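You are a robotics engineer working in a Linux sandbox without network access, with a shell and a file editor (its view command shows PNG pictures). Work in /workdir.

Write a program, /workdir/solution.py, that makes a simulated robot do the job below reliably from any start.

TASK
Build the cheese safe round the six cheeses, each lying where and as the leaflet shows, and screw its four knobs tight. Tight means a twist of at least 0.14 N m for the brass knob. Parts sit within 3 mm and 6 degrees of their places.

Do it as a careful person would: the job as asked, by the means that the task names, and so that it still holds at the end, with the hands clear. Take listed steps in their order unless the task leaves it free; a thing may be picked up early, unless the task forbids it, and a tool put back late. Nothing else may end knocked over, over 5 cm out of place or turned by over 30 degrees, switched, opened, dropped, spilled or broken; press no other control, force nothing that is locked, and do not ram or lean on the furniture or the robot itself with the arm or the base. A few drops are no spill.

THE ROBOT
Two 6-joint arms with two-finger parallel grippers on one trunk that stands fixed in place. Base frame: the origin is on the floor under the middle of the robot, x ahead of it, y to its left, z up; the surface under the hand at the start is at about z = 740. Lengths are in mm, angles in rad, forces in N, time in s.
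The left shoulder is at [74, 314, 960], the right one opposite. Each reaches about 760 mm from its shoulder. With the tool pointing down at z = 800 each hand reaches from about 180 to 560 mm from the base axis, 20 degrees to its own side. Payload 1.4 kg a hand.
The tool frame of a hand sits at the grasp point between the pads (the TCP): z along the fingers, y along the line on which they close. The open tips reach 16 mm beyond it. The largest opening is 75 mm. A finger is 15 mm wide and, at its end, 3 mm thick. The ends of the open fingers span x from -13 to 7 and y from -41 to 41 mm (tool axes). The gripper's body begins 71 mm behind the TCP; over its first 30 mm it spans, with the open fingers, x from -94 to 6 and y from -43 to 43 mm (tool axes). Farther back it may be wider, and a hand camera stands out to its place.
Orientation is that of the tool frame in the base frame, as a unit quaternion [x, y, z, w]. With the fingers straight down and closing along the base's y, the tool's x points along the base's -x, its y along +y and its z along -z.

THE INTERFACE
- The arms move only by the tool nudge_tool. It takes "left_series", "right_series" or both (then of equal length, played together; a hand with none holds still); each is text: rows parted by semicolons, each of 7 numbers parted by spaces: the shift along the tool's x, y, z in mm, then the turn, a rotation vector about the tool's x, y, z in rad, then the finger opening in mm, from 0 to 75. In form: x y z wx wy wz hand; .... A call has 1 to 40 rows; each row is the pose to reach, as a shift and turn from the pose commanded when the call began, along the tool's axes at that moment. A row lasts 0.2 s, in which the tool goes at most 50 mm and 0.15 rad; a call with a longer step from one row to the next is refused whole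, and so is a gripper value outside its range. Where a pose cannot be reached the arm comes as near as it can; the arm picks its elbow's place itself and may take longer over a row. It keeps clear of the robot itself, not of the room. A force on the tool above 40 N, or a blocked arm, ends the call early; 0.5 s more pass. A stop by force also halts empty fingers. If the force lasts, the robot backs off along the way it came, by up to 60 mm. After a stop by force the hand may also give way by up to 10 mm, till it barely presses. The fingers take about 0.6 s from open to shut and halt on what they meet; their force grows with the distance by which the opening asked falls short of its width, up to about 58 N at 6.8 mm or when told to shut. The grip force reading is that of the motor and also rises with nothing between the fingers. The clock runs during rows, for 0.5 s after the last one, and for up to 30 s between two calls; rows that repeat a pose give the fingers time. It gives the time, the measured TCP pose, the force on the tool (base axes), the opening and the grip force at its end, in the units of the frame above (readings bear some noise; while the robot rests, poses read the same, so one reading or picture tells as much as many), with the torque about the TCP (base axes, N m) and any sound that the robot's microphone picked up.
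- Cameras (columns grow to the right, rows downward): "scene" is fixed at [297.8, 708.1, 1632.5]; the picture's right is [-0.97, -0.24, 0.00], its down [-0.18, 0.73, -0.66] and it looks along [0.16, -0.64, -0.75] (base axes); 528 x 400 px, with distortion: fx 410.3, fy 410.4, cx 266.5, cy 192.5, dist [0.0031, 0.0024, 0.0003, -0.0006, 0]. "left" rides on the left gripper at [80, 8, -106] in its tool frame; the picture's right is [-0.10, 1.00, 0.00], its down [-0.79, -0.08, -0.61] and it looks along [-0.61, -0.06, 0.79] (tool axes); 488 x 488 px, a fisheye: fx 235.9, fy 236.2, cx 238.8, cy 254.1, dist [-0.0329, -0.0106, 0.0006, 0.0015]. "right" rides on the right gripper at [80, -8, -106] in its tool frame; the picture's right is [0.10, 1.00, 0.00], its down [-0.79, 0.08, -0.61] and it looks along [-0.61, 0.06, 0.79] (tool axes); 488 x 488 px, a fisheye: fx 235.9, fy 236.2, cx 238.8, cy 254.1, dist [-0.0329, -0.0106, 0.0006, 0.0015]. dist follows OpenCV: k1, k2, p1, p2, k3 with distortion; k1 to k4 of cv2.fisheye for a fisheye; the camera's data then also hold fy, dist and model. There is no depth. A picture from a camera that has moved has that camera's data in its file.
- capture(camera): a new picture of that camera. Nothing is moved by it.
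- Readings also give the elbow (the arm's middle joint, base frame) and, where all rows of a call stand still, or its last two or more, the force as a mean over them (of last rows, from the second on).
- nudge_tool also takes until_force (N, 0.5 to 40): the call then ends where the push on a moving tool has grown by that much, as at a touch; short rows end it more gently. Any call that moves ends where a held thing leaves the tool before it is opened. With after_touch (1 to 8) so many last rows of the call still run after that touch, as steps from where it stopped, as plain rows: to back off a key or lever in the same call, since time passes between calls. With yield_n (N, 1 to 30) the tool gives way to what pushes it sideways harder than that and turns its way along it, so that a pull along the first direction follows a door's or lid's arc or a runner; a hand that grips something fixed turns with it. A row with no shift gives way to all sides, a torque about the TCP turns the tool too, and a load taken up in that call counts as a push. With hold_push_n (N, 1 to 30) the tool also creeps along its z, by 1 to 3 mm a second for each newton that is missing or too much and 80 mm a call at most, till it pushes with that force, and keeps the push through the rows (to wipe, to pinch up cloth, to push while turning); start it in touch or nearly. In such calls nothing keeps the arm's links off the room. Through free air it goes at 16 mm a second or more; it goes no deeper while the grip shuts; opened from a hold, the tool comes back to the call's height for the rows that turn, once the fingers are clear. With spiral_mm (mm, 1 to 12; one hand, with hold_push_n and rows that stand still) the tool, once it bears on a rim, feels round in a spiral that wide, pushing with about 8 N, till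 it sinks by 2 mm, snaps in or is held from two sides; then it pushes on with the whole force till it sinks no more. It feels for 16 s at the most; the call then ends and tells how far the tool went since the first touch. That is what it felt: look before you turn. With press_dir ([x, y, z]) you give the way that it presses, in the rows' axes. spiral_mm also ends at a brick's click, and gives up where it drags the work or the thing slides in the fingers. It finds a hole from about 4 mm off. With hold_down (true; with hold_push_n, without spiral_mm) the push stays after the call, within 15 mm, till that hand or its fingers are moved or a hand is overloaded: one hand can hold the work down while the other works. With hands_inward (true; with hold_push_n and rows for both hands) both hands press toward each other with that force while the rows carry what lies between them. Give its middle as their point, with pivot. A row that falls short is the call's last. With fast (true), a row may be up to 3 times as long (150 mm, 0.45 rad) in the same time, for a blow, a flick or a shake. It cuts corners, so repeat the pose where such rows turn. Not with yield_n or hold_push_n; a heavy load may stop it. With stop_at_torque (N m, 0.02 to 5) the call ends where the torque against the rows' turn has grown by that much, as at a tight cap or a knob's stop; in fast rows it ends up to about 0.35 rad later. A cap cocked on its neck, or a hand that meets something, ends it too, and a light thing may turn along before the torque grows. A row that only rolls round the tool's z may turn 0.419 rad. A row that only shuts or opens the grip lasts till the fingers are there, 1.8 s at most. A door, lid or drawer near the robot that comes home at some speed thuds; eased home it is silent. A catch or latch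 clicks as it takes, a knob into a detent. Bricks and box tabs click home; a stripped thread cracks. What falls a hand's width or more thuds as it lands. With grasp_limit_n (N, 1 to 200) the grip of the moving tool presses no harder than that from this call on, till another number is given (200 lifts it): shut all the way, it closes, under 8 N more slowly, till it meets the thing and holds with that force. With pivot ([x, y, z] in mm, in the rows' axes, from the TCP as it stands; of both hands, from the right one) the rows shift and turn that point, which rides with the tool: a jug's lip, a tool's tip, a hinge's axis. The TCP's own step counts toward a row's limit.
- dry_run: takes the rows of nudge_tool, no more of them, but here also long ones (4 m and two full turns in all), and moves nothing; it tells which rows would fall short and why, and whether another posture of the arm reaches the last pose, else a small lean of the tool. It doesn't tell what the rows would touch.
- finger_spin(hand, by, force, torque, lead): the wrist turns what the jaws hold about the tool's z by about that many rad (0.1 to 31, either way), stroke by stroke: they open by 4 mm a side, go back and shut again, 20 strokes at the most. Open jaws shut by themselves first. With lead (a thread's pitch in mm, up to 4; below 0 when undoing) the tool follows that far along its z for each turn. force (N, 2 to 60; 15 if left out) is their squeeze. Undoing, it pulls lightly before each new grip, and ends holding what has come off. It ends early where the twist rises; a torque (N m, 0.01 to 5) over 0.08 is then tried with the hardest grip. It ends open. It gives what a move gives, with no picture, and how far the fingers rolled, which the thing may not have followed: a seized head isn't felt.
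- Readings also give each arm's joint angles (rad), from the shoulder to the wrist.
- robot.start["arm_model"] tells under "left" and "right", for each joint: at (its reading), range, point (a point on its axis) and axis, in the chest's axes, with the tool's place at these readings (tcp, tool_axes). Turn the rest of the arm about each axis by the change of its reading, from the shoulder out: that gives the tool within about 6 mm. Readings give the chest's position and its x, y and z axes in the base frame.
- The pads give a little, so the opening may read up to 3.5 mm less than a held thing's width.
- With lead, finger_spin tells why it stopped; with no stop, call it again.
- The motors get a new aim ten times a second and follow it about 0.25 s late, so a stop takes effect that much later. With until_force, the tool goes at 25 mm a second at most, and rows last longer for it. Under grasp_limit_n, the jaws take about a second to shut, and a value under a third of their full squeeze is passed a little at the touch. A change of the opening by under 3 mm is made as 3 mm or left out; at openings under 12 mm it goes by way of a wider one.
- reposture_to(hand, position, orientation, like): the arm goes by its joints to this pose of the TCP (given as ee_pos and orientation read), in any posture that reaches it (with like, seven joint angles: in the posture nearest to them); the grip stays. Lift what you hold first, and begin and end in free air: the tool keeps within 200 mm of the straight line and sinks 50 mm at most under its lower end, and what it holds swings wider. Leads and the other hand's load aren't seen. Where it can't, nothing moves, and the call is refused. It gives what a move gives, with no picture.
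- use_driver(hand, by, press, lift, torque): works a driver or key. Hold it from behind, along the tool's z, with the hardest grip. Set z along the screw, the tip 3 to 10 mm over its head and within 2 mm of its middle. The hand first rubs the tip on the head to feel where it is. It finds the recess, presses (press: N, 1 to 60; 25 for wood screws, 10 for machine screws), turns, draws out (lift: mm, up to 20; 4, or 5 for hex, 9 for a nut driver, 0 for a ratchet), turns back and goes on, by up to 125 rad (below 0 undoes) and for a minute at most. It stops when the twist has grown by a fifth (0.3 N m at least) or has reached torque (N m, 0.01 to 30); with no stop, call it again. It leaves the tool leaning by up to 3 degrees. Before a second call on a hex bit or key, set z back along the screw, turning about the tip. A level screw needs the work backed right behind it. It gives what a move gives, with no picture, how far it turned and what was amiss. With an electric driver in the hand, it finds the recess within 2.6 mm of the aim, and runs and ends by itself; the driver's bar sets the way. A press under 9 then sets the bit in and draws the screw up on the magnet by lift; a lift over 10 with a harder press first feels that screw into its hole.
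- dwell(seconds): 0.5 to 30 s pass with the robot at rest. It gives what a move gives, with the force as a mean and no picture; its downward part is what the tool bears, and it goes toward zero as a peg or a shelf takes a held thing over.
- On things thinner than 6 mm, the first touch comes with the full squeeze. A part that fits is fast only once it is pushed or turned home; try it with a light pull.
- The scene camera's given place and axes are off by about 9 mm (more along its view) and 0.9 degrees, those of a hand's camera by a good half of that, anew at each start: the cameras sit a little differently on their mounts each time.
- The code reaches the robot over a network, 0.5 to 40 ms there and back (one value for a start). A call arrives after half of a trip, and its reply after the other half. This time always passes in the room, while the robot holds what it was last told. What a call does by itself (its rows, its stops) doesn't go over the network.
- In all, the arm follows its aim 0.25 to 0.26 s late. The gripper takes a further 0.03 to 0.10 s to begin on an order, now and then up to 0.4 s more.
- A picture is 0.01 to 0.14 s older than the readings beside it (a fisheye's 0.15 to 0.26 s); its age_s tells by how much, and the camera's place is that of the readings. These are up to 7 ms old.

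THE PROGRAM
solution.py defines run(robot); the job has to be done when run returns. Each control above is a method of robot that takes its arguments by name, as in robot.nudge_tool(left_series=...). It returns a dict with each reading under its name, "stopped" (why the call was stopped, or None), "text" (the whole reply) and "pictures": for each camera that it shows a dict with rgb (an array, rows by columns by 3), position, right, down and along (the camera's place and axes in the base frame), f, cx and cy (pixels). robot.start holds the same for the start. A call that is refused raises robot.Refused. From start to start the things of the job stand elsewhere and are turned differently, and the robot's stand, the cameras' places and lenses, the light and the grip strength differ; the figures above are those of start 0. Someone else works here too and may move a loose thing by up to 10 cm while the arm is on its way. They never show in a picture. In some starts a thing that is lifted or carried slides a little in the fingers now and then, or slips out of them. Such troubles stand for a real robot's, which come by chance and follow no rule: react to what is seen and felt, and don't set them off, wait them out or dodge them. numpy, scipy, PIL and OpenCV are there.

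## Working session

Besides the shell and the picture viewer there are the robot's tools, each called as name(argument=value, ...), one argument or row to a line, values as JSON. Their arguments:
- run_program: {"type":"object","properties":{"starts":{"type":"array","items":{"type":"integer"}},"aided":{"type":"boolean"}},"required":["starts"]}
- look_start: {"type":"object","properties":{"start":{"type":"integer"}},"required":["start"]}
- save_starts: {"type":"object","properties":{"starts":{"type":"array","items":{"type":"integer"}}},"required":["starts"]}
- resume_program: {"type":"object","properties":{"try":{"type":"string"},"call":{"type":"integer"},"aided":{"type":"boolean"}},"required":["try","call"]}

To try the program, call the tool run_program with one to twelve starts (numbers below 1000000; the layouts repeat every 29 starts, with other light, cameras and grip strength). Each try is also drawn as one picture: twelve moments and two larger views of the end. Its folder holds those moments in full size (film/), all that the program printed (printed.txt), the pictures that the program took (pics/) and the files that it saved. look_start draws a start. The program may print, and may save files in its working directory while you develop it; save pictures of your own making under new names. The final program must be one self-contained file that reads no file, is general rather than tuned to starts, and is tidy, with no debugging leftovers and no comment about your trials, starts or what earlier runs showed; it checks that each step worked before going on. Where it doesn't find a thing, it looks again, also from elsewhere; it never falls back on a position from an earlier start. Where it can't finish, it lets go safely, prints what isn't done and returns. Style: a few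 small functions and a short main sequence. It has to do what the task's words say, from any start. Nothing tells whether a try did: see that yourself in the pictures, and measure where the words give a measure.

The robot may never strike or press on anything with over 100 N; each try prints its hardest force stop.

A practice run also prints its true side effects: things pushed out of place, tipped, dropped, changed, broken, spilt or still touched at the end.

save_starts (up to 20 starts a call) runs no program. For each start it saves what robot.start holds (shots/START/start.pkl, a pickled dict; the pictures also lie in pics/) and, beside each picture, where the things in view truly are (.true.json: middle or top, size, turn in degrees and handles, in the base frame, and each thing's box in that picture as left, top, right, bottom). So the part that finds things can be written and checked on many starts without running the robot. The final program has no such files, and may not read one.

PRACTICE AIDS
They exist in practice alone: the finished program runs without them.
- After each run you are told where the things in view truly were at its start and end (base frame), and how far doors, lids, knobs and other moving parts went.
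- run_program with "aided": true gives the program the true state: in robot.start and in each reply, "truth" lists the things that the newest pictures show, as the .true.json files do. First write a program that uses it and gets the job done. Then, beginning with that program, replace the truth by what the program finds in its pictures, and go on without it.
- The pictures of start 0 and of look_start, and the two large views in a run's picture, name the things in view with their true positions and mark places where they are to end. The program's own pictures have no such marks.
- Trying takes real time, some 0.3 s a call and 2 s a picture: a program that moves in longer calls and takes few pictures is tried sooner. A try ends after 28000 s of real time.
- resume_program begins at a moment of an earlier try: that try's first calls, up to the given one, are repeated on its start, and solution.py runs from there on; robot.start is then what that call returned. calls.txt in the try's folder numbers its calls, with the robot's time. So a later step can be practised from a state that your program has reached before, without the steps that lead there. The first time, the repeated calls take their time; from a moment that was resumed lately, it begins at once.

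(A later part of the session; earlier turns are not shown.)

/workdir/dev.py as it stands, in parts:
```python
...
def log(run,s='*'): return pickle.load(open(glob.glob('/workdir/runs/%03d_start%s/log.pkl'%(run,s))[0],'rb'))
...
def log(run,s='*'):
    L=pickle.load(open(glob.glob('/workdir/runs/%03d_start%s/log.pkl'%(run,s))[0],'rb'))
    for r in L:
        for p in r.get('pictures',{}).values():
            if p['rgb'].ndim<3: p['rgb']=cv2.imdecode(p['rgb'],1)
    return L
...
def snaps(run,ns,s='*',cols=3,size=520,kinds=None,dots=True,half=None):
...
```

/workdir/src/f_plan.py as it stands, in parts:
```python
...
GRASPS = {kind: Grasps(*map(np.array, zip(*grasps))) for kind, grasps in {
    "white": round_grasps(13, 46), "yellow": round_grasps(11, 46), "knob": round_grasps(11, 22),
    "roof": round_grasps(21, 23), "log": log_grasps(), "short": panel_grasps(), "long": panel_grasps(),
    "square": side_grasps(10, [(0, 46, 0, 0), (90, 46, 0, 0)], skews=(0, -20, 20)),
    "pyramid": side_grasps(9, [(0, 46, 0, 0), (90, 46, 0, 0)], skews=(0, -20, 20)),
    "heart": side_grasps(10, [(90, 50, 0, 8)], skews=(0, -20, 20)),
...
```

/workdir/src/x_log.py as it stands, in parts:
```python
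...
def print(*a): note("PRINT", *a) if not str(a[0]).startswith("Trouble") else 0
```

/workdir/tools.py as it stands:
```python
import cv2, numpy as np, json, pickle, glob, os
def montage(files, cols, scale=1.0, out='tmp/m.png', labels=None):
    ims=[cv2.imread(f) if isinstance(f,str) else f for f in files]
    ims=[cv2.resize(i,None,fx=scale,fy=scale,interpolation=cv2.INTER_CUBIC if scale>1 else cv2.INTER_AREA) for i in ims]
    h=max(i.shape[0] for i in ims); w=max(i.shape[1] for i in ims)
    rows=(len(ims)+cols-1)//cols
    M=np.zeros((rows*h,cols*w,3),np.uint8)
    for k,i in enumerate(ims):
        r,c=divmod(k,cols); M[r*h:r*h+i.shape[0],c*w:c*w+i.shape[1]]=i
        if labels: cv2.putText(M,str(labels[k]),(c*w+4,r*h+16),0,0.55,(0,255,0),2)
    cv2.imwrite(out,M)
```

View /workdir/tmp/m.png

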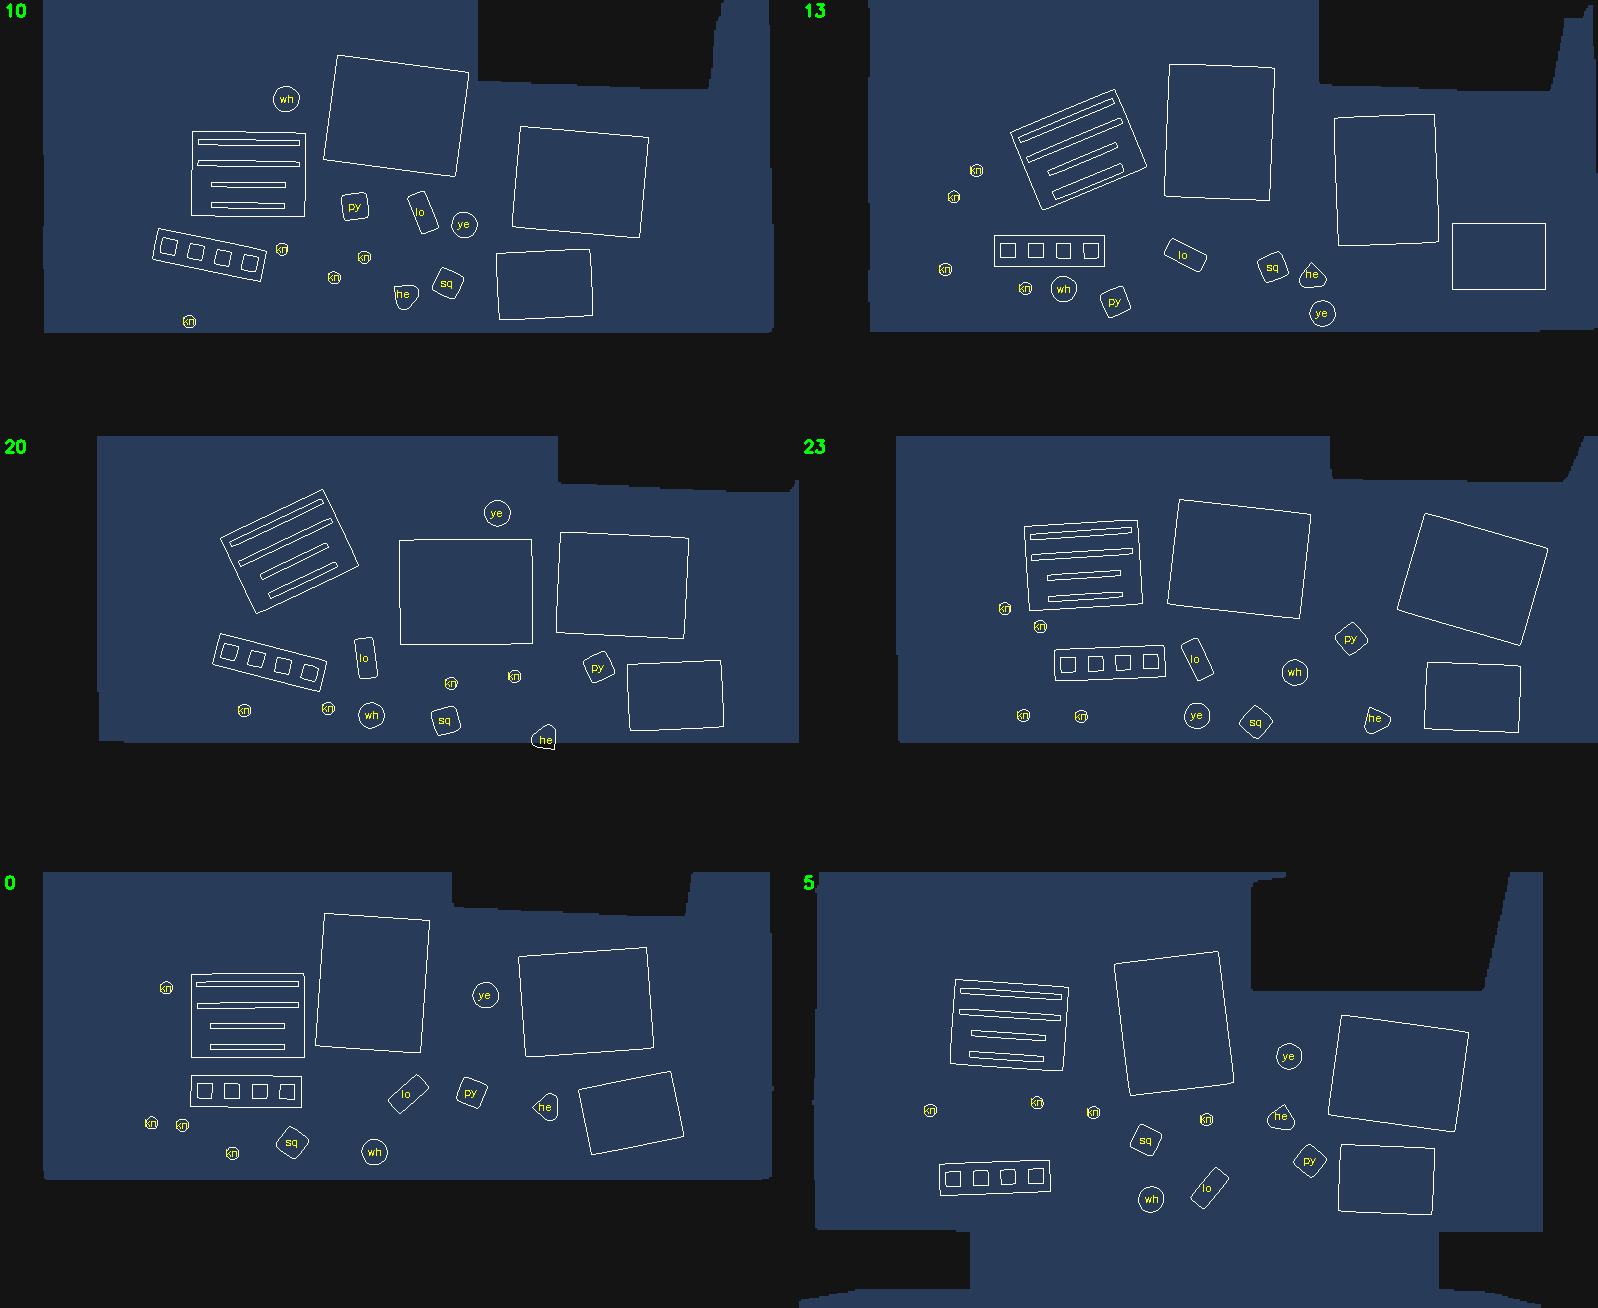

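```bash
cd /workdir && export OMP_NUM_THREADS=1 && for s in 0 5 13; do echo "== $s"; awk '/PULL/{p=1} /CHECKPOINT based/{p=0} p' runs/033_start$s/notes.txt | grep -v "at grasp\|PICK\|in hand\|over\|down\|left at\|finger+\|CHECKP" | cut -c1-150 | head -34; done; cat > z.py <<'E'
from dev import *
L=log(33,10)
for r in L[174:180]:
    print(r['n'],r['call'],r.get('right_wrist_force'),r.get('right_width'),r.get('right_ee_pos'),r.get('left_wrist_force'))
G=GRASPS['base']
import itertools
P=list(itertools.product(range(4), range(0, 360, 90), range(10, 51, 5)))
print([(g,P[g]) for g in (103,113)])
E
python z.py
```

```text
== 0
[  88   182] PULL 5 (np.int64(112), np.int64(5)) 2.2
[  90   187]   moved [-0.3 -1.2  0.  -0.1  0.  -0.3]
[  96   195]   grip 11.2
[  98   200]   moved [-7.4  1.9  0.3 -0.   0.   0.2]
[ 102   205]   grip 11.2
[ 103   209] !! stopped in row 14 (right hand): the held thing left the tool; the commanded pose is now the measured one []
[ 103   209] TROUBLE stopped in row 14 (right hand): the held thing left the tool; the commanded pose is now the measured one
[ 109   224] PULL 5 (np.int64(138), np.int64(3)) 1.13
[ 111   230]   moved [13.2 -6.9  0.4 -0.1  0.3 -1.5]
[ 113   232]   moved [ 2.2  1.9  0.1 -0.   0.   0.3]
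[ 119   239]   grip 11.3
[ 121   244]   moved [ 0.1 -0.4 -0.3  0.1 -0.  -0.1]
[ 127   251]   grip 11.2
[ 128   255]   pulled [-14.81  -1.12  -0.  ] [-10.19  -0.39  -0.  ] [-14.2   -1.72  -0.97] [-10.67  -0.59  -1.55] 11.9 11.2
[ 129   256]   pulled [-0.71  1.45 -0.  ] [ 0.86  0.87 -0.  ] [-15.02  -0.44  -1.17] [-9.66  0.42 -1.35] 11.5 11.2
[ 129   256]   pulled [-0.71  1.45 -0.  ] [ 0.86  0.87 -0.  ] [-15.02  -0.44  -1.17] [-9.66  0.42 -1.35] 11.5 11.2
[ 129   256]   pulled [-0.71  1.45 -0.  ] [ 0.86  0.87 -0.  ] [-15.02  -0.44  -1.17] [-9.66  0.42 -1.35] 11.5 11.2
[ 136   264]   slid to [483.6 -26.7 740.2  -0.    0.2  25.2] [480. -25. 740.   0.   0.  26.]
== 5
[ 107   221] PULL 4 (np.int64(136), np.int64(12)) 2.04
[ 109   226]   moved [-0.6 -0.1  0.1  0.   0.  -0.2]
[ 113   231]   grip 11.3
[ 115   237]   moved [-0.3  2.  -0.1  0.1  0.   0.2]
[ 120   244]   grip 11.3
[ 121   250]   pulled [-22.49   1.98  -0.  ] [-22.19   2.09  -0.  ] [-22.47   1.83  -2.55] [-22.61   2.09  -1.34] 11.5 12.0
[ 122   251]   pulled [-2.67 -0.4  -0.  ] [-1.14 -0.37 -0.  ] [-25.16   1.41  -2.95] [-23.81   2.08  -1.04] 11.5 12.0
[ 122   251]   pulled [-2.67 -0.4  -0.  ] [-1.14 -0.37 -0.  ] [-25.16   1.41  -2.95] [-23.81   2.08  -1.04] 11.5 12.0
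[ 122   251]   pulled [-2.67 -0.4  -0.  ] [-1.14 -0.37 -0.  ] [-25.16   1.41  -2.95] [-23.81   2.08  -1.04] 11.5 12.0
[ 129   258]   slid to [392.8  16.  740.2  -0.    0.1  -5.8] [385.4  18.3 740.   -0.    0.   -5.1]
[ 131   270] PULL 5 (np.int64(75), np.int64(39)) 1.1
[ 133   275]   moved [0.3 0.4 0.2 0.1 0.1 0.1]
[ 137   280]   grip 11.3
[ 139   284]   moved [-1.4 -0.6  0.3 -0.1  0.1 -0. ]
[ 144   291]   grip 11.3
[ 145   293]   pulled [-15.7    3.44  -0.  ] [-16.81  -1.05  -0.  ] [-15.64   3.47  -2.49] [-17.23  -0.99  -1.78] 11.3 11.3
[ 146   295]   pulled [ 1.4  1.8 -0. ] [ 1.49 -1.7  -0.  ] [-14.14   5.21  -3.29] [-15.53  -2.54  -2.08] 11.3 11.3
[ 146   295]   pulled [ 1.4  1.8 -0. ] [ 1.49 -1.7  -0.  ] [-14.14   5.21  -3.29] [-15.53  -2.54  -2.08] 11.3 11.3
[ 146   295]   pulled [ 1.4  1.8 -0. ] [ 1.49 -1.7  -0.  ] [-14.14   5.21  -3.29] [-15.53  -2.54  -2.08] 11.3 11.3
[ 153   303]   slid to [332.   19.4 740.5  -0.    0.1  -8. ] [330.   20.  740.   -0.    0.   -8.1]
== 13
[  66   140] PULL 5 (np.int64(110), np.int64(12)) 3.01
[  68   146]   moved [18.2  5.3  0.1  0.  -0.2  0.4]
[  70   148]   moved [ 5.9  5.3 -0.1 -0.  -0.   0.4]
[  76   156]   grip 0.0
[  76   156] TROUBLE the fingers missed the wall of the base
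[  79   165] PULL 5 (np.int64(110), np.int64(13)) 3.25
[  81   171]   moved [ 0.4 -2.5  0.1 -0.  -0.1 -0.1]
[  85   176]   grip 11.4
[  87   181]   moved [-26.2  -5.2   0.2   0.2   0.3  -0.4]
[  89   183]   moved [-1.   0.5  0.2 -0.   0.1 -0. ]
[  93   188]   grip 11.1
[  94   193] !! stopped in row 17 (right hand): the held thing left the tool; the commanded pose is now the measured one []
[  94   193] TROUBLE stopped in row 17 (right hand): the held thing left the tool; the commanded pose is now the measured one
[ 100   210] PULL 5 (np.int64(109), np.int64(12)) 1.8
[ 102   216]   moved [37.6  0.8  0.3 -0.1  0.   0.1]
[ 104   218]   moved [ 8.1  4.9  0.1 -0.1 -0.   0.4]
[ 106   220]   moved [ 1.9  0.8 -0.   0.  -0.1  0.2]
[ 112   227]   grip 0.0
[ 112   227] TROUBLE the fingers missed the wall of the base
[ 115   236] PULL 5 (np.int64(109), np.int64(12)) 1.8
[ 117   241]   moved [ 0.2 -1.2  0.  -0.  -0.1 -0. ]
[ 123   249]   grip 0.0
[ 123   249] TROUBLE the fingers missed the wall of the base
[ 126   257] PULL 5 (np.int64(109), np.int64(12)) 1.8
[ 128   263]   moved [ 0.1 -0.   0.2  0.  -0.  -0.1]
[ 134   270]   grip 0.0
[ 134   270] TROUBLE the fingers missed the wall of the base
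[ 137   279] PULL 5 (np.int64(109), np.int64(12)) 1.8
[ 139   284]   moved [ 0.5  0.3  0.1 -0.  -0.   0.1]
[ 145   292]   grip 0.0
[ 145   292] TROUBLE the fingers missed the wall of the base
[ 145   292] TROUBLE a step failed time and again
[ 147   295] site [405.  -40.  740.    0.    0.   -1.4] 31.46 410
[ 148   304] PULL 5 (np.int64(109), np.int64(12)) 1.8Traceback (most recent call last):
  File "/workdir/z.py", line 4, in <module>
    print(r['n'],r['call'],r.get('right_wrist_force'),r.get('right_width'),r.get('right_ee_pos'),r.get('left_wrist_force'))
    ~~~~~^^^^^^^^^^^^^^^^^^^^^^^^^^^^^^^^^^^^^^^^^^^^^^^^^^^^^^^^^^^^^^^^^^^^^^^^^^^^^^^^^^^^^^^^^^^^^^^^^^^^^^^^^^^^^^^^^^
  File "x_log", line 61, in print
    uv=np.stack(np.meshgrid(np.arange(0,488,2.),np.arange(0,340,2.)),-1); C=pic.arm.camera.pose()
               ^^^^^^^^^^^^^^^^^
  File "/workdir/dev.py", line 73, in note
    def note(*a): print(*[round(float(x), 2) if isinstance(x, (float, np.floating)) else x for x in a])
                  ~~~~~^^^^^^^^^^^^^^^^^^^^^^^^^^^^^^^^^^^^^^^^^^^^^^^^^^^^^^^^^^^^^^^^^^^^^^^^^^^^^^^^
  File "x_log", line 61, in print
    uv=np.stack(np.meshgrid(np.arange(0,488,2.),np.arange(0,340,2.)),-1); C=pic.arm.camera.pose()
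               ^^^^^^^^^^^^^^^^^
  File "/workdir/dev.py", line 73, in note
    def note(*a): print(*[round(float(x), 2) if isinstance(x, (float, np.floating)) else x for x in a])
                  ~~~~~^^^^^^^^^^^^^^^^^^^^^^^^^^^^^^^^^^^^^^^^^^^^^^^^^^^^^^^^^^^^^^^^^^^^^^^^^^^^^^^^
  File "x_log", line 61, in print
    uv=np.stack(np.meshgrid(np.arange(0,488,2.),np.arange(0,340,2.)),-1); C=pic.arm.camera.pose()
               ^^^^^^^^^^^^^^^^^
  File "/workdir/dev.py", line 73, in note
    def note(*a): print(*[round(float(x), 2) if isinstance(x, (float, np.floating)) else x for x in a])
                  ~~~~~^^^^^^^^^^^^^^^^^^^^^^^^^^^^^^^^^^^^^^^^^^^^^^^^^^^^^^^^^^^^^^^^^^^^^^^^^^^^^^^^
  File "x_log", line 61, in print
    uv=np.stack(np.meshgrid(np.arange(0,488,2.),np.arange(0,340,2.)),-1); C=pic.arm.camera.pose()
               ^^^^^^^^^^^^^^^^^
  File "/workdir/dev.py", line 73, in note
    def note(*a): print(*[round(float(x), 2) if isinstance(x, (float, np.floating)) else x for x in a])
                  ~~~~~^^^^^^^^^^^^^^^^^^^^^^^^^^^^^^^^^^^^^^^^^^^^^^^^^^^^^^^^^^^^^^^^^^^^^^^^^^^^^^^^
  File "x_log", line 61, in print
    uv=np.stack(np.meshgrid(np.arange(0,488,2.),np.arange(0,340,2.)),-1); C=pic.arm.camera.pose()
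               ^^^^^^^^^^^^^^^^^
  File "/workdir/dev.py", line 73, in note
    def note(*a): print(*[round(float(x), 2) if isinstance(x, (float, np.floating)) else x for x in a])
                  ~~~~~^^^^^^^^^^^^^^^^^^^^^^^^^^^^^^^^^^^^^^^^^^^^^^^^^^^^^^^^^^^^^^^^^^^^^^^^^^^^^^^^
  File "x_log", line 61, in print
    uv=np.stack(np.meshgrid(np.arange(0,488,2.),np.arange(0,340,2.)),-1); C=pic.arm.camera.pose()
               ^^^^^^^^^^^^^^^^^
  File "/workdir/dev.py", line 73, in note
    def note(*a): print(*[round(float(x), 2) if isinstance(x, (float, np.floating)) else x for x in a])
                  ~~~~~^^^^^^^^^^^^^^^^^^^^^^^^^^^^^^^^^^^^^^^^^^^^^^^^^^^^^^^^^^^^^^^^^^^^^^^^^^^^^^^^
  File "x_log", line 61, in print
    uv=np.stack(np.meshgrid(np.arange(0,488,2.),np.arange(0,340,2.)),-1); C=pic.arm.camera.pose()
               ^^^^^^^^^^^^^^^^^
  File "/workdir/dev.py", line 73, in note
    def note(*a): print(*[round(float(x), 2) if isinstance(x, (float, np.floating)) else x for x in a])
                  ~~~~~^^^^^^^^^^^^^^^^^^^^^^^^^^^^^^^^^^^^^^^^^^^^^^^^^^^^^^^^^^^^^^^^^^^^^^^^^^^^^^^^
  File "x_log", line 61, in print
    uv=np.stack(np.meshgrid(np.arange(0,488,2.),np.arange(0,340,2.)),-1); C=pic.arm.camera.pose()
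               ^^^^^^^^^^^^^^^^^
  File "/workdir/dev.py", line 73, in note
    def note(*a): print(*[round(float(x), 2) if isinstance(x, (float, np.floating)) else x for x in a])
                  ~~~~~^^^^^^^^^^^^^^^^^^^^^^^^^^^^^^^^^^^^^^^^^^^^^^^^^^^^^^^^^^^^^^^^^^^^^^^^^^^^^^^^
  File "x_log", line 61, in print
    uv=np.stack(np.meshgrid(np.arange(0,488,2.),np.arange(0,340,2.)),-1); C=pic.arm.camera.pose()
               ^^^^^^^^^^^^^^^^^
  File "/workdir/dev.py", line 73, in note
    def note(*a): print(*[round(float(x), 2) if isinstance(x, (float, np.floating)) else x for x in a])
                  ~~~~~^^^^^^^^^^^^^^^^^^^^^^^^^^^^^^^^^^^^^^^^^^^^^^^^^^^^^^^^^^^^^^^^^^^^^^^^^^^^^^^^
  File "x_log", line 61, in print
    uv=np.stack(np.meshgrid(np.arange(0,488,2.),np.arange(0,340,2.)),-1); C=pic.arm.camera.pose()
               ^^^^^^^^^^^^^^^^^
  File "/workdir/dev.py", line 73, in note
    def note(*a): print(*[round(float(x), 2) if isinstance(x, (float, np.floating)) else x for x in a])
                  ~~~~~^^^^^^^^^^^^^^^^^^^^^^^^^^^^^^^^^^^^^^^^^^^^^^^^^^^^^^^^^^^^^^^^^^^^^^^^^^^^^^^^
  File "x_log", line 61, in print
    uv=np.stack(np.meshgrid(np.arange(0,488,2.),np.arange(0,340,2.)),-1); C=pic.arm.camera.pose()
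               ^^^^^^^^^^^^^^^^^
  File "/workdir/dev.py", line 73, in note
    def note(*a): print(*[round(float(x), 2) if isinstance(x, (float, np.floating)) else x for x in a])
                  ~~~~~^^^^^^^^^^^^^^^^^^^^^^^^^^^^^^^^^^^^^^^^^^^^^^^^^^^^^^^^^^^^^^^^^^^^^^^^^^^^^^^^
  File "x_log", line 61, in print
    uv=np.stack(np.meshgrid(np.arange(0,488,2.),np.arange(0,340,2.)),-1); C=pic.arm.camera.pose()
               ^^^^^^^^^^^^^^^^^
  File "/workdir/dev.py", line 73, in note
    def note(*a): print(*[round(float(x), 2) if isinstance(x, (float, np.floating)) else x for x in a])
                  ~~~~~^^^^^^^^^^^^^^^^^^^^^^^^^^^^^^^^^^^^^^^^^^^^^^^^^^^^^^^^^^^^^^^^^^^^^^^^^^^^^^^^
  File "x_log", line 61, in print
    uv=np.stack(np.meshgrid(np.arange(0,488,2.),np.arange(0,340,2.)),-1); C=pic.arm.camera.pose()
               ^^^^^^^^^^^^^^^^^
  File "/workdir/dev.py", line 73, in note
    def note(*a): print(*[round(float(x), 2) if isinstance(x, (float, np.floating)) else x for x in a])
                  ~~~~~^^^^^^^^^^^^^^^^^^^^^^^^^^^^^^^^^^^^^^^^^^^^^^^^^^^^^^^^^^^^^^^^^^^^^^^^^^^^^^^^
  File "x_log", line 61, in print
    uv=np.stack(np.meshgrid(np.arange(0,488,2.),np.arange(0,340,2.)),-1); C=pic.arm.camera.pose()
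               ^^^^^^^^^^^^^^^^^
  File "/workdir/dev.py", line 73, in note
    def note(*a): print(*[round(float(x), 2) if isinstance(x, (float, np.floating)) else x for x in a])
                  ~~~~~^^^^^^^^^^^^^^^^^^^^^^^^^^^^^^^^^^^^^^^^^^^^^^^^^^^^^^^^^^^^^^^^^^^^^^^^^^^^^^^^
  File "x_log", line 61, in print
    uv=np.stack(np.meshgrid(np.arange(0,488,2.),np.arange(0,340,2.)),-1); C=pic.arm.camera.pose()
               ^^^^^^^^^^^^^^^^^
  File "/workdir/dev.py", line 73, in note
    def note(*a): print(*[round(float(x), 2) if isinstance(x, (float, np.floating)) else x for x in a])
                  ~~~~~^^^^^^^^^^^^^^^^^^^^^^^^^^^^^^^^^^^^^^^^^^^^^^^^^^^^^^^^^^^^^^^^^^^^^^^^^^^^^^^^
  File "x_log", line 61, in print
    uv=np.stack(np.meshgrid(np.arange(0,488,2.),np.arange(0,340,2.)),-1); C=pic.arm.camera.pose()
               ^^^^^^^^^^^^^^^^^
  File "/workdir/dev.py", line 73, in note
    def note(*a): print(*[round(float(x), 2) if isinstance(x, (float, np.floating)) else x for x in a])
                  ~~~~~^^^^^^^^^^^^^^^^^^^^^^^^^^^^^^^^^^^^^^^^^^^^^^^^^^^^^^^^^^^^^^^^^^^^^^^^^^^^^^^^
  File "x_log", line 61, in print
    uv=np.stack(np.meshgrid(np.arange(0,488,2.),np.arange(0,340,2.)),-1); C=pic.arm.camera.pose()
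               ^^^^^^^^^^^^^^^^^
  File "/workdir/dev.py", line 73, in note
    def note(*a): print(*[round(float(x), 2) if isinstance(x, (float, np.floating)) else x for x in a])
                  ~~~~~^^^^^^^^^^^^^^^^^^^^^^^^^^^^^^^^^^^^^^^^^^^^^^^^^^^^^^^^^^^^^^^^^^^^^^^^^^^^^^^^
  File "x_log", line 61, in print
    uv=np.stack(np.meshgrid(np.arange(0,488,2.),np.arange(0,340,2.)),-1); C=pic.arm.camera.pose()
               ^^^^^^^^^^^^^^^^^
  File "/workdir/dev.py", line 73, in note
    def note(*a): print(*[round(float(x), 2) if isinstance(x, (float, np.floating)) else x for x in a])
                  ~~~~~^^^^^^^^^^^^^^^^^^^^^^^^^^^^^^^^^^^^^^^^^^^^^^^^^^^^^^^^^^^^^^^^^^^^^^^^^^^^^^^^
  File "x_log", line 61, in print
    uv=np.stack(np.meshgrid(np.arange(0,488,2.),np.arange(0,340,2.)),-1); C=pic.arm.camera.pose()
               ^^^^^^^^^^^^^^^^^
  File "/workdir/dev.py", line 73, in note
    def note(*a): print(*[round(float(x), 2) if isinstance(x, (float, np.floating)) else x for x in a])
                  ~~~~~^^^^^^^^^^^^^^^^^^^^^^^^^^^^^^^^^^^^^^^^^^^^^^^^^^^^^^^^^^^^^^^^^^^^^^^^^^^^^^^^
  File "x_log", line 61, in print
    uv=np.stack(np.meshgrid(np.arange(0,488,2.),np.arange(0,340,2.)),-1); C=pic.arm.camera.pose()
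               ^^^^^^^^^^^^^^^^^
  File "/workdir/dev.py", line 73, in note
    def note(*a): print(*[round(float(x), 2) if isinstance(x, (float, np.floating)) else x for x in a])
                  ~~~~~^^^^^^^^^^^^^^^^^^^^^^^^^^^^^^^^^^^^^^^^^^^^^^^^^^^^^^^^^^^^^^^^^^^^^^^^^^^^^^^^
  File "x_log", line 61, in print
    uv=np.stack(np.meshgrid(np.arange(0,488,2.),np.arange(0,340,2.)),-1); C=pic.arm.camera.pose()
               ^^^^^^^^^^^^^^^^^
  File "/workdir/dev.py", line 73, in note
    def note(*a): print(*[round(float(x), 2) if isinstance(x, (float, np.floating)) else x for x in a])
                  ~~~~~^^^^^^^^^^^^^^^^^^^^^^^^^^^^^^^^^^^^^^^^^^^^^^^^^^^^^^^^^^^^^^^^^^^^^^^^^^^^^^^^
  File "x_log", line 61, in print
    uv=np.stack(np.meshgrid(np.arange(0,488,2.),np.arange(0,340,2.)),-1); C=pic.arm.camera.pose()
               ^^^^^^^^^^^^^^^^^
  File "/workdir/dev.py", line 73, in note
    def note(*a): print(*[round(float(x), 2) if isinstance(x, (float, np.floating)) else x for x in a])
                  ~~~~~^^^^^^^^^^^^^^^^^^^^^^^^^^^^^^^^^^^^^^^^^^^^^^^^^^^^^^^^^^^^^^^^^^^^^^^^^^^^^^^^
  File "x_log", line 61, in print
    uv=np.stack(np.meshgrid(np.arange(0,488,2.),np.arange(0,340,2.)),-1); C=pic.arm.camera.pose()
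               ^^^^^^^^^^^^^^^^^
  File "/workdir/dev.py", line 73, in note
    def note(*a): print(*[round(float(x), 2) if isinstance(x, (float, np.floating)) else x for x in a])
                  ~~~~~^^^^^^^^^^^^^^^^^^^^^^^^^^^^^^^^^^^^^^^^^^^^^^^^^^^^^^^^^^^^^^^^^^^^^^^^^^^^^^^^
  File "x_log", line 61, in print
    uv=np.stack(np.meshgrid(np.arange(0,488,2.),np.arange(0,340,2.)),-1); C=pic.arm.camera.pose()
               ^^^^^^^^^^^^^^^^^
  File "/workdir/dev.py", line 73, in note
    def note(*a): print(*[round(float(x), 2) if isinstance(x, (float, np.floating)) else x for x in a])
                  ~~~~~^^^^^^^^^^^^^^^^^^^^^^^^^^^^^^^^^^^^^^^^^^^^^^^^^^^^^^^^^^^^^^^^^^^^^^^^^^^^^^^^
  File "x_log", line 61, in print
    uv=np.stack(np.meshgrid(np.arange(0,488,2.),np.arange(0,340,2.)),-1); C=pic.arm.camera.pose()
               ^^^^^^^^^^^^^^^^^
  File "/workdir/dev.py", line 73, in note
    def note(*a): print(*[round(float(x), 2) if isinstance(x, (float, np.floating)) else x for x in a])
                  ~~~~~^^^^^^^^^^^^^^^^^^^^^^^^^^^^^^^^^^^^^^^^^^^^^^^^^^^^^^^^^^^^^^^^^^^^^^^^^^^^^^^^
  File "x_log", line 61, in print
    uv=np.stack(np.meshgrid(np.arange(0,488,2.),np.arange(0,340,2.)),-1); C=pic.arm.camera.pose()
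               ^^^^^^^^^^^^^^^^^
  File "/workdir/dev.py", line 73, in note
    def note(*a): print(*[round(float(x), 2) if isinstance(x, (float, np.floating)) else x for x in a])
                  ~~~~~^^^^^^^^^^^^^^^^^^^^^^^^^^^^^^^^^^^^^^^^^^^^^^^^^^^^^^^^^^^^^^^^^^^^^^^^^^^^^^^^
  File "x_log", line 61, in print
    uv=np.stack(np.meshgrid(np.arange(0,488,2.),np.arange(0,340,2.)),-1); C=pic.arm.camera.pose()
               ^^^^^^^^^^^^^^^^^
  File "/workdir/dev.py", line 73, in note
    def note(*a): print(*[round(float(x), 2) if isinstance(x, (float, np.floating)) else x for x in a])
                  ~~~~~^^^^^^^^^^^^^^^^^^^^^^^^^^^^^^^^^^^^^^^^^^^^^^^^^^^^^^^^^^^^^^^^^^^^^^^^^^^^^^^^
  File "x_log", line 61, in print
    uv=np.stack(np.meshgrid(np.arange(0,488,2.),np.arange(0,340,2.)),-1); C=pic.arm.camera.pose()
               ^^^^^^^^^^^^^^^^^
  File "/workdir/dev.py", line 73, in note
    def note(*a): print(*[round(float(x), 2) if isinstance(x, (float, np.floating)) else x for x in a])
                  ~~~~~^^^^^^^^^^^^^^^^^^^^^^^^^^^^^^^^^^^^^^^^^^^^^^^^^^^^^^^^^^^^^^^^^^^^^^^^^^^^^^^^
  File "x_log", line 61, in print
    uv=np.stack(np.meshgrid(np.arange(0,488,2.),np.arange(0,340,2.)),-1); C=pic.arm.camera.pose()
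               ^^^^^^^^^^^^^^^^^
  File "/workdir/dev.py", line 73, in note
    def note(*a): print(*[round(float(x), 2) if isinstance(x, (float, np.floating)) else x for x in a])
                  ~~~~~^^^^^^^^^^^^^^^^^^^^^^^^^^^^^^^^^^^^^^^^^^^^^^^^^^^^^^^^^^^^^^^^^^^^^^^^^^^^^^^^
  File "x_log", line 61, in print
    uv=np.stack(np.meshgrid(np.arange(0,488,2.),np.arange(0,340,2.)),-1); C=pic.arm.camera.pose()
               ^^^^^^^^^^^^^^^^^
  File "/workdir/dev.py", line 73, in note
    def note(*a): print(*[round(float(x), 2) if isinstance(x, (float, np.floating)) else x for x in a])
< truncated lines 184-2820 >
...range(0,488,2.),np.arange(0,340,2.)),-1); C=pic.arm.camera.pose()
               ^^^^^^^^^^^^^^^^^
  File "/workdir/dev.py", line 73, in note
    def note(*a): print(*[round(float(x), 2) if isinstance(x, (float, np.floating)) else x for x in a])
                  ~~~~~^^^^^^^^^^^^^^^^^^^^^^^^^^^^^^^^^^^^^^^^^^^^^^^^^^^^^^^^^^^^^^^^^^^^^^^^^^^^^^^^
  File "x_log", line 61, in print
    uv=np.stack(np.meshgrid(np.arange(0,488,2.),np.arange(0,340,2.)),-1); C=pic.arm.camera.pose()
               ^^^^^^^^^^^^^^^^^
  File "/workdir/dev.py", line 73, in note
    def note(*a): print(*[round(float(x), 2) if isinstance(x, (float, np.floating)) else x for x in a])
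                  ~~~~~^^^^^^^^^^^^^^^^^^^^^^^^^^^^^^^^^^^^^^^^^^^^^^^^^^^^^^^^^^^^^^^^^^^^^^^^^^^^^^^^
  File "x_log", line 61, in print
    uv=np.stack(np.meshgrid(np.arange(0,488,2.),np.arange(0,340,2.)),-1); C=pic.arm.camera.pose()
               ^^^^^^^^^^^^^^^^^
  File "/workdir/dev.py", line 73, in note
    def note(*a): print(*[round(float(x), 2) if isinstance(x, (float, np.floating)) else x for x in a])
                  ~~~~~^^^^^^^^^^^^^^^^^^^^^^^^^^^^^^^^^^^^^^^^^^^^^^^^^^^^^^^^^^^^^^^^^^^^^^^^^^^^^^^^
  File "x_log", line 61, in print
    uv=np.stack(np.meshgrid(np.arange(0,488,2.),np.arange(0,340,2.)),-1); C=pic.arm.camera.pose()
               ^^^^^^^^^^^^^^^^^
  File "/workdir/dev.py", line 73, in note
    def note(*a): print(*[round(float(x), 2) if isinstance(x, (float, np.floating)) else x for x in a])
                  ~~~~~^^^^^^^^^^^^^^^^^^^^^^^^^^^^^^^^^^^^^^^^^^^^^^^^^^^^^^^^^^^^^^^^^^^^^^^^^^^^^^^^
  File "x_log", line 61, in print
    uv=np.stack(np.meshgrid(np.arange(0,488,2.),np.arange(0,340,2.)),-1); C=pic.arm.camera.pose()
               ^^^^^^^^^^^^^^^^^
  File "/workdir/dev.py", line 73, in note
    def note(*a): print(*[round(float(x), 2) if isinstance(x, (float, np.floating)) else x for x in a])
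                  ~~~~~^^^^^^^^^^^^^^^^^^^^^^^^^^^^^^^^^^^^^^^^^^^^^^^^^^^^^^^^^^^^^^^^^^^^^^^^^^^^^^^^
  File "x_log", line 61, in print
    uv=np.stack(np.meshgrid(np.arange(0,488,2.),np.arange(0,340,2.)),-1); C=pic.arm.camera.pose()
               ^^^^^^^^^^^^^^^^^
  File "/workdir/dev.py", line 73, in note
    def note(*a): print(*[round(float(x), 2) if isinstance(x, (float, np.floating)) else x for x in a])
                  ~~~~~^^^^^^^^^^^^^^^^^^^^^^^^^^^^^^^^^^^^^^^^^^^^^^^^^^^^^^^^^^^^^^^^^^^^^^^^^^^^^^^^
  File "x_log", line 61, in print
    uv=np.stack(np.meshgrid(np.arange(0,488,2.),np.arange(0,340,2.)),-1); C=pic.arm.camera.pose()
               ^^^^^^^^^^^^^^^^^
  File "/workdir/dev.py", line 73, in note
    def note(*a): print(*[round(float(x), 2) if isinstance(x, (float, np.floating)) else x for x in a])
                  ~~~~~^^^^^^^^^^^^^^^^^^^^^^^^^^^^^^^^^^^^^^^^^^^^^^^^^^^^^^^^^^^^^^^^^^^^^^^^^^^^^^^^
  File "x_log", line 61, in print
    uv=np.stack(np.meshgrid(np.arange(0,488,2.),np.arange(0,340,2.)),-1); C=pic.arm.camera.pose()
               ^^^^^^^^^^^^^^^^^
  File "/workdir/dev.py", line 73, in note
    def note(*a): print(*[round(float(x), 2) if isinstance(x, (float, np.floating)) else x for x in a])
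                  ~~~~~^^^^^^^^^^^^^^^^^^^^^^^^^^^^^^^^^^^^^^^^^^^^^^^^^^^^^^^^^^^^^^^^^^^^^^^^^^^^^^^^
  File "x_log", line 61, in print
    uv=np.stack(np.meshgrid(np.arange(0,488,2.),np.arange(0,340,2.)),-1); C=pic.arm.camera.pose()
               ^^^^^^^^^^^^^^^^^
  File "/workdir/dev.py", line 73, in note
    def note(*a): print(*[round(float(x), 2) if isinstance(x, (float, np.floating)) else x for x in a])
                  ~~~~~^^^^^^^^^^^^^^^^^^^^^^^^^^^^^^^^^^^^^^^^^^^^^^^^^^^^^^^^^^^^^^^^^^^^^^^^^^^^^^^^
  File "x_log", line 61, in print
    uv=np.stack(np.meshgrid(np.arange(0,488,2.),np.arange(0,340,2.)),-1); C=pic.arm.camera.pose()
               ^^^^^^^^^^^^^^^^^
  File "/workdir/dev.py", line 73, in note
    def note(*a): print(*[round(float(x), 2) if isinstance(x, (float, np.floating)) else x for x in a])
                  ~~~~~^^^^^^^^^^^^^^^^^^^^^^^^^^^^^^^^^^^^^^^^^^^^^^^^^^^^^^^^^^^^^^^^^^^^^^^^^^^^^^^^
  File "x_log", line 61, in print
    uv=np.stack(np.meshgrid(np.arange(0,488,2.),np.arange(0,340,2.)),-1); C=pic.arm.camera.pose()
               ^^^^^^^^^^^^^^^^^
  File "/workdir/dev.py", line 73, in note
    def note(*a): print(*[round(float(x), 2) if isinstance(x, (float, np.floating)) else x for x in a])
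                  ~~~~~^^^^^^^^^^^^^^^^^^^^^^^^^^^^^^^^^^^^^^^^^^^^^^^^^^^^^^^^^^^^^^^^^^^^^^^^^^^^^^^^
  File "x_log", line 61, in print
    uv=np.stack(np.meshgrid(np.arange(0,488,2.),np.arange(0,340,2.)),-1); C=pic.arm.camera.pose()
               ^^^^^^^^^^^^^^^^^
  File "/workdir/dev.py", line 73, in note
    def note(*a): print(*[round(float(x), 2) if isinstance(x, (float, np.floating)) else x for x in a])
                  ~~~~~^^^^^^^^^^^^^^^^^^^^^^^^^^^^^^^^^^^^^^^^^^^^^^^^^^^^^^^^^^^^^^^^^^^^^^^^^^^^^^^^
  File "x_log", line 61, in print
    uv=np.stack(np.meshgrid(np.arange(0,488,2.),np.arange(0,340,2.)),-1); C=pic.arm.camera.pose()
               ^^^^^^^^^^^^^^^^^
  File "/workdir/dev.py", line 73, in note
    def note(*a): print(*[round(float(x), 2) if isinstance(x, (float, np.floating)) else x for x in a])
                  ~~~~~^^^^^^^^^^^^^^^^^^^^^^^^^^^^^^^^^^^^^^^^^^^^^^^^^^^^^^^^^^^^^^^^^^^^^^^^^^^^^^^^
  File "x_log", line 61, in print
    uv=np.stack(np.meshgrid(np.arange(0,488,2.),np.arange(0,340,2.)),-1); C=pic.arm.camera.pose()
               ^^^^^^^^^^^^^^^^^
  File "/workdir/dev.py", line 73, in note
    def note(*a): print(*[round(float(x), 2) if isinstance(x, (float, np.floating)) else x for x in a])
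                  ~~~~~^^^^^^^^^^^^^^^^^^^^^^^^^^^^^^^^^^^^^^^^^^^^^^^^^^^^^^^^^^^^^^^^^^^^^^^^^^^^^^^^
  File "x_log", line 61, in print
    uv=np.stack(np.meshgrid(np.arange(0,488,2.),np.arange(0,340,2.)),-1); C=pic.arm.camera.pose()
               ^^^^^^^^^^^^^^^^^
  File "/workdir/dev.py", line 73, in note
    def note(*a): print(*[round(float(x), 2) if isinstance(x, (float, np.floating)) else x for x in a])
                  ~~~~~^^^^^^^^^^^^^^^^^^^^^^^^^^^^^^^^^^^^^^^^^^^^^^^^^^^^^^^^^^^^^^^^^^^^^^^^^^^^^^^^
  File "x_log", line 61, in print
    uv=np.stack(np.meshgrid(np.arange(0,488,2.),np.arange(0,340,2.)),-1); C=pic.arm.camera.pose()
               ^^^^^^^^^^^^^^^^^
  File "/workdir/dev.py", line 73, in note
    def note(*a): print(*[round(float(x), 2) if isinstance(x, (float, np.floating)) else x for x in a])
                  ~~~~~^^^^^^^^^^^^^^^^^^^^^^^^^^^^^^^^^^^^^^^^^^^^^^^^^^^^^^^^^^^^^^^^^^^^^^^^^^^^^^^^
  File "x_log", line 61, in print
    uv=np.stack(np.meshgrid(np.arange(0,488,2.),np.arange(0,340,2.)),-1); C=pic.arm.camera.pose()
               ^^^^^^^^^^^^^^^^^
  File "/workdir/dev.py", line 73, in note
    def note(*a): print(*[round(float(x), 2) if isinstance(x, (float, np.floating)) else x for x in a])
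                  ~~~~~^^^^^^^^^^^^^^^^^^^^^^^^^^^^^^^^^^^^^^^^^^^^^^^^^^^^^^^^^^^^^^^^^^^^^^^^^^^^^^^^
  File "x_log", line 61, in print
    uv=np.stack(np.meshgrid(np.arange(0,488,2.),np.arange(0,340,2.)),-1); C=pic.arm.camera.pose()
               ^^^^^^^^^^^^^^^^^
  File "/workdir/dev.py", line 73, in note
    def note(*a): print(*[round(float(x), 2) if isinstance(x, (float, np.floating)) else x for x in a])
                  ~~~~~^^^^^^^^^^^^^^^^^^^^^^^^^^^^^^^^^^^^^^^^^^^^^^^^^^^^^^^^^^^^^^^^^^^^^^^^^^^^^^^^
  File "x_log", line 61, in print
    uv=np.stack(np.meshgrid(np.arange(0,488,2.),np.arange(0,340,2.)),-1); C=pic.arm.camera.pose()
               ^^^^^^^^^^^^^^^^^
  File "/workdir/dev.py", line 73, in note
    def note(*a): print(*[round(float(x), 2) if isinstance(x, (float, np.floating)) else x for x in a])
                  ~~~~~^^^^^^^^^^^^^^^^^^^^^^^^^^^^^^^^^^^^^^^^^^^^^^^^^^^^^^^^^^^^^^^^^^^^^^^^^^^^^^^^
  File "x_log", line 61, in print
    uv=np.stack(np.meshgrid(np.arange(0,488,2.),np.arange(0,340,2.)),-1); C=pic.arm.camera.pose()
               ^^^^^^^^^^^^^^^^^
  File "/workdir/dev.py", line 73, in note
    def note(*a): print(*[round(float(x), 2) if isinstance(x, (float, np.floating)) else x for x in a])
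                  ~~~~~^^^^^^^^^^^^^^^^^^^^^^^^^^^^^^^^^^^^^^^^^^^^^^^^^^^^^^^^^^^^^^^^^^^^^^^^^^^^^^^^
  File "x_log", line 61, in print
    uv=np.stack(np.meshgrid(np.arange(0,488,2.),np.arange(0,340,2.)),-1); C=pic.arm.camera.pose()
               ^^^^^^^^^^^^^^^^^
  File "/workdir/dev.py", line 73, in note
    def note(*a): print(*[round(float(x), 2) if isinstance(x, (float, np.floating)) else x for x in a])
                  ~~~~~^^^^^^^^^^^^^^^^^^^^^^^^^^^^^^^^^^^^^^^^^^^^^^^^^^^^^^^^^^^^^^^^^^^^^^^^^^^^^^^^
  File "x_log", line 61, in print
    uv=np.stack(np.meshgrid(np.arange(0,488,2.),np.arange(0,340,2.)),-1); C=pic.arm.camera.pose()
               ^^^^^^^^^^^^^^^^^
  File "/workdir/dev.py", line 73, in note
    def note(*a): print(*[round(float(x), 2) if isinstance(x, (float, np.floating)) else x for x in a])
                  ~~~~~^^^^^^^^^^^^^^^^^^^^^^^^^^^^^^^^^^^^^^^^^^^^^^^^^^^^^^^^^^^^^^^^^^^^^^^^^^^^^^^^
  File "x_log", line 61, in print
    uv=np.stack(np.meshgrid(np.arange(0,488,2.),np.arange(0,340,2.)),-1); C=pic.arm.camera.pose()
               ^^^^^^^^^^^^^^^^^
  File "/workdir/dev.py", line 73, in note
    def note(*a): print(*[round(float(x), 2) if isinstance(x, (float, np.floating)) else x for x in a])
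                  ~~~~~^^^^^^^^^^^^^^^^^^^^^^^^^^^^^^^^^^^^^^^^^^^^^^^^^^^^^^^^^^^^^^^^^^^^^^^^^^^^^^^^
  File "x_log", line 61, in print
    uv=np.stack(np.meshgrid(np.arange(0,488,2.),np.arange(0,340,2.)),-1); C=pic.arm.camera.pose()
               ^^^^^^^^^^^^^^^^^
  File "/workdir/dev.py", line 73, in note
    def note(*a): print(*[round(float(x), 2) if isinstance(x, (float, np.floating)) else x for x in a])
                  ~~~~~^^^^^^^^^^^^^^^^^^^^^^^^^^^^^^^^^^^^^^^^^^^^^^^^^^^^^^^^^^^^^^^^^^^^^^^^^^^^^^^^
  File "x_log", line 61, in print
    uv=np.stack(np.meshgrid(np.arange(0,488,2.),np.arange(0,340,2.)),-1); C=pic.arm.camera.pose()
               ^^^^^^^^^^^^^^^^^
  File "/workdir/dev.py", line 73, in note
    def note(*a): print(*[round(float(x), 2) if isinstance(x, (float, np.floating)) else x for x in a])
                  ~~~~~^^^^^^^^^^^^^^^^^^^^^^^^^^^^^^^^^^^^^^^^^^^^^^^^^^^^^^^^^^^^^^^^^^^^^^^^^^^^^^^^
  File "x_log", line 61, in print
    uv=np.stack(np.meshgrid(np.arange(0,488,2.),np.arange(0,340,2.)),-1); C=pic.arm.camera.pose()
               ^^^^^^^^^^^^^^^^^
  File "/workdir/dev.py", line 73, in note
    def note(*a): print(*[round(float(x), 2) if isinstance(x, (float, np.floating)) else x for x in a])
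                  ~~~~~^^^^^^^^^^^^^^^^^^^^^^^^^^^^^^^^^^^^^^^^^^^^^^^^^^^^^^^^^^^^^^^^^^^^^^^^^^^^^^^^
  File "x_log", line 61, in print
    uv=np.stack(np.meshgrid(np.arange(0,488,2.),np.arange(0,340,2.)),-1); C=pic.arm.camera.pose()
               ^^^^^^^^^^^^^^^^^
  File "/workdir/dev.py", line 73, in note
    def note(*a): print(*[round(float(x), 2) if isinstance(x, (float, np.floating)) else x for x in a])
                  ~~~~~^^^^^^^^^^^^^^^^^^^^^^^^^^^^^^^^^^^^^^^^^^^^^^^^^^^^^^^^^^^^^^^^^^^^^^^^^^^^^^^^
  File "x_log", line 61, in print
    uv=np.stack(np.meshgrid(np.arange(0,488,2.),np.arange(0,340,2.)),-1); C=pic.arm.camera.pose()
               ^^^^^^^^^^^^^^^^^
  File "/workdir/dev.py", line 73, in note
    def note(*a): print(*[round(float(x), 2) if isinstance(x, (float, np.floating)) else x for x in a])
                  ~~~~~^^^^^^^^^^^^^^^^^^^^^^^^^^^^^^^^^^^^^^^^^^^^^^^^^^^^^^^^^^^^^^^^^^^^^^^^^^^^^^^^
  File "x_log", line 61, in print
    uv=np.stack(np.meshgrid(np.arange(0,488,2.),np.arange(0,340,2.)),-1); C=pic.arm.camera.pose()
               ^^^^^^^^^^^^^^^^^
  File "/workdir/dev.py", line 73, in note
    def note(*a): print(*[round(float(x), 2) if isinstance(x, (float, np.floating)) else x for x in a])
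                  ~~~~~^^^^^^^^^^^^^^^^^^^^^^^^^^^^^^^^^^^^^^^^^^^^^^^^^^^^^^^^^^^^^^^^^^^^^^^^^^^^^^^^
  File "x_log", line 61, in print
    uv=np.stack(np.meshgrid(np.arange(0,488,2.),np.arange(0,340,2.)),-1); C=pic.arm.camera.pose()
               ^^^^^^^^^^^^^^^^^
  File "/workdir/dev.py", line 73, in note
    def note(*a): print(*[round(float(x), 2) if isinstance(x, (float, np.floating)) else x for x in a])
                  ~~~~~^^^^^^^^^^^^^^^^^^^^^^^^^^^^^^^^^^^^^^^^^^^^^^^^^^^^^^^^^^^^^^^^^^^^^^^^^^^^^^^^
  File "x_log", line 61, in print
    uv=np.stack(np.meshgrid(np.arange(0,488,2.),np.arange(0,340,2.)),-1); C=pic.arm.camera.pose()
               ^^^^^^^^^^^^^^^^^
RecursionError: maximum recursion depth exceeded
```

```bash
cd /workdir && export OMP_NUM_THREADS=1 && sed -i "s|^def note(\*a): print|del print; sys.tracebacklimit=-4 if 0 else 8\ndef note(*a): print|" dev.py && python z.py 2>&1 | tail -12; cat > z.py <<'E'
from dev import *
snaps(33,[68,70,87,117],s=13,cols=2,size=600,half=243)
E
python z.py 2>&1 | tail -5
```

```text
175 nudge_tool [-2.4, -0.8, -0.2] 20.4 [575.1, -118.1, 772.5] [-2.7, 1.2, 3.1]
176 nudge_tool [-1.0, -0.3, 0.2] 20.4 [576.6, -117.6, 771.6] [-2.8, 1.9, 1.4]
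177 nudge_tool [1.5, -1.2, 5.7] 20.4 [576.2, -117.7, 771.0] [-1.9, 1.6, 1.4]
178 nudge_tool [0.4, -0.8, 0.0] 11.2 [575.4, -118.1, 771.6] [-2.3, 0.0, 3.5]
179 nudge_tool [1.6, 0.5, 0.5] 11.6 [575.8, -118.4, 771.8] [-1.8, 0.3, 2.6]
180 nudge_tool [0.0, -2.0, 3.1] 11.3 [575.6, -118.3, 771.5] [0.9, -0.3, -0.8]
[(103, (2, 270, 30)), (113, (3, 0, 35))]
```

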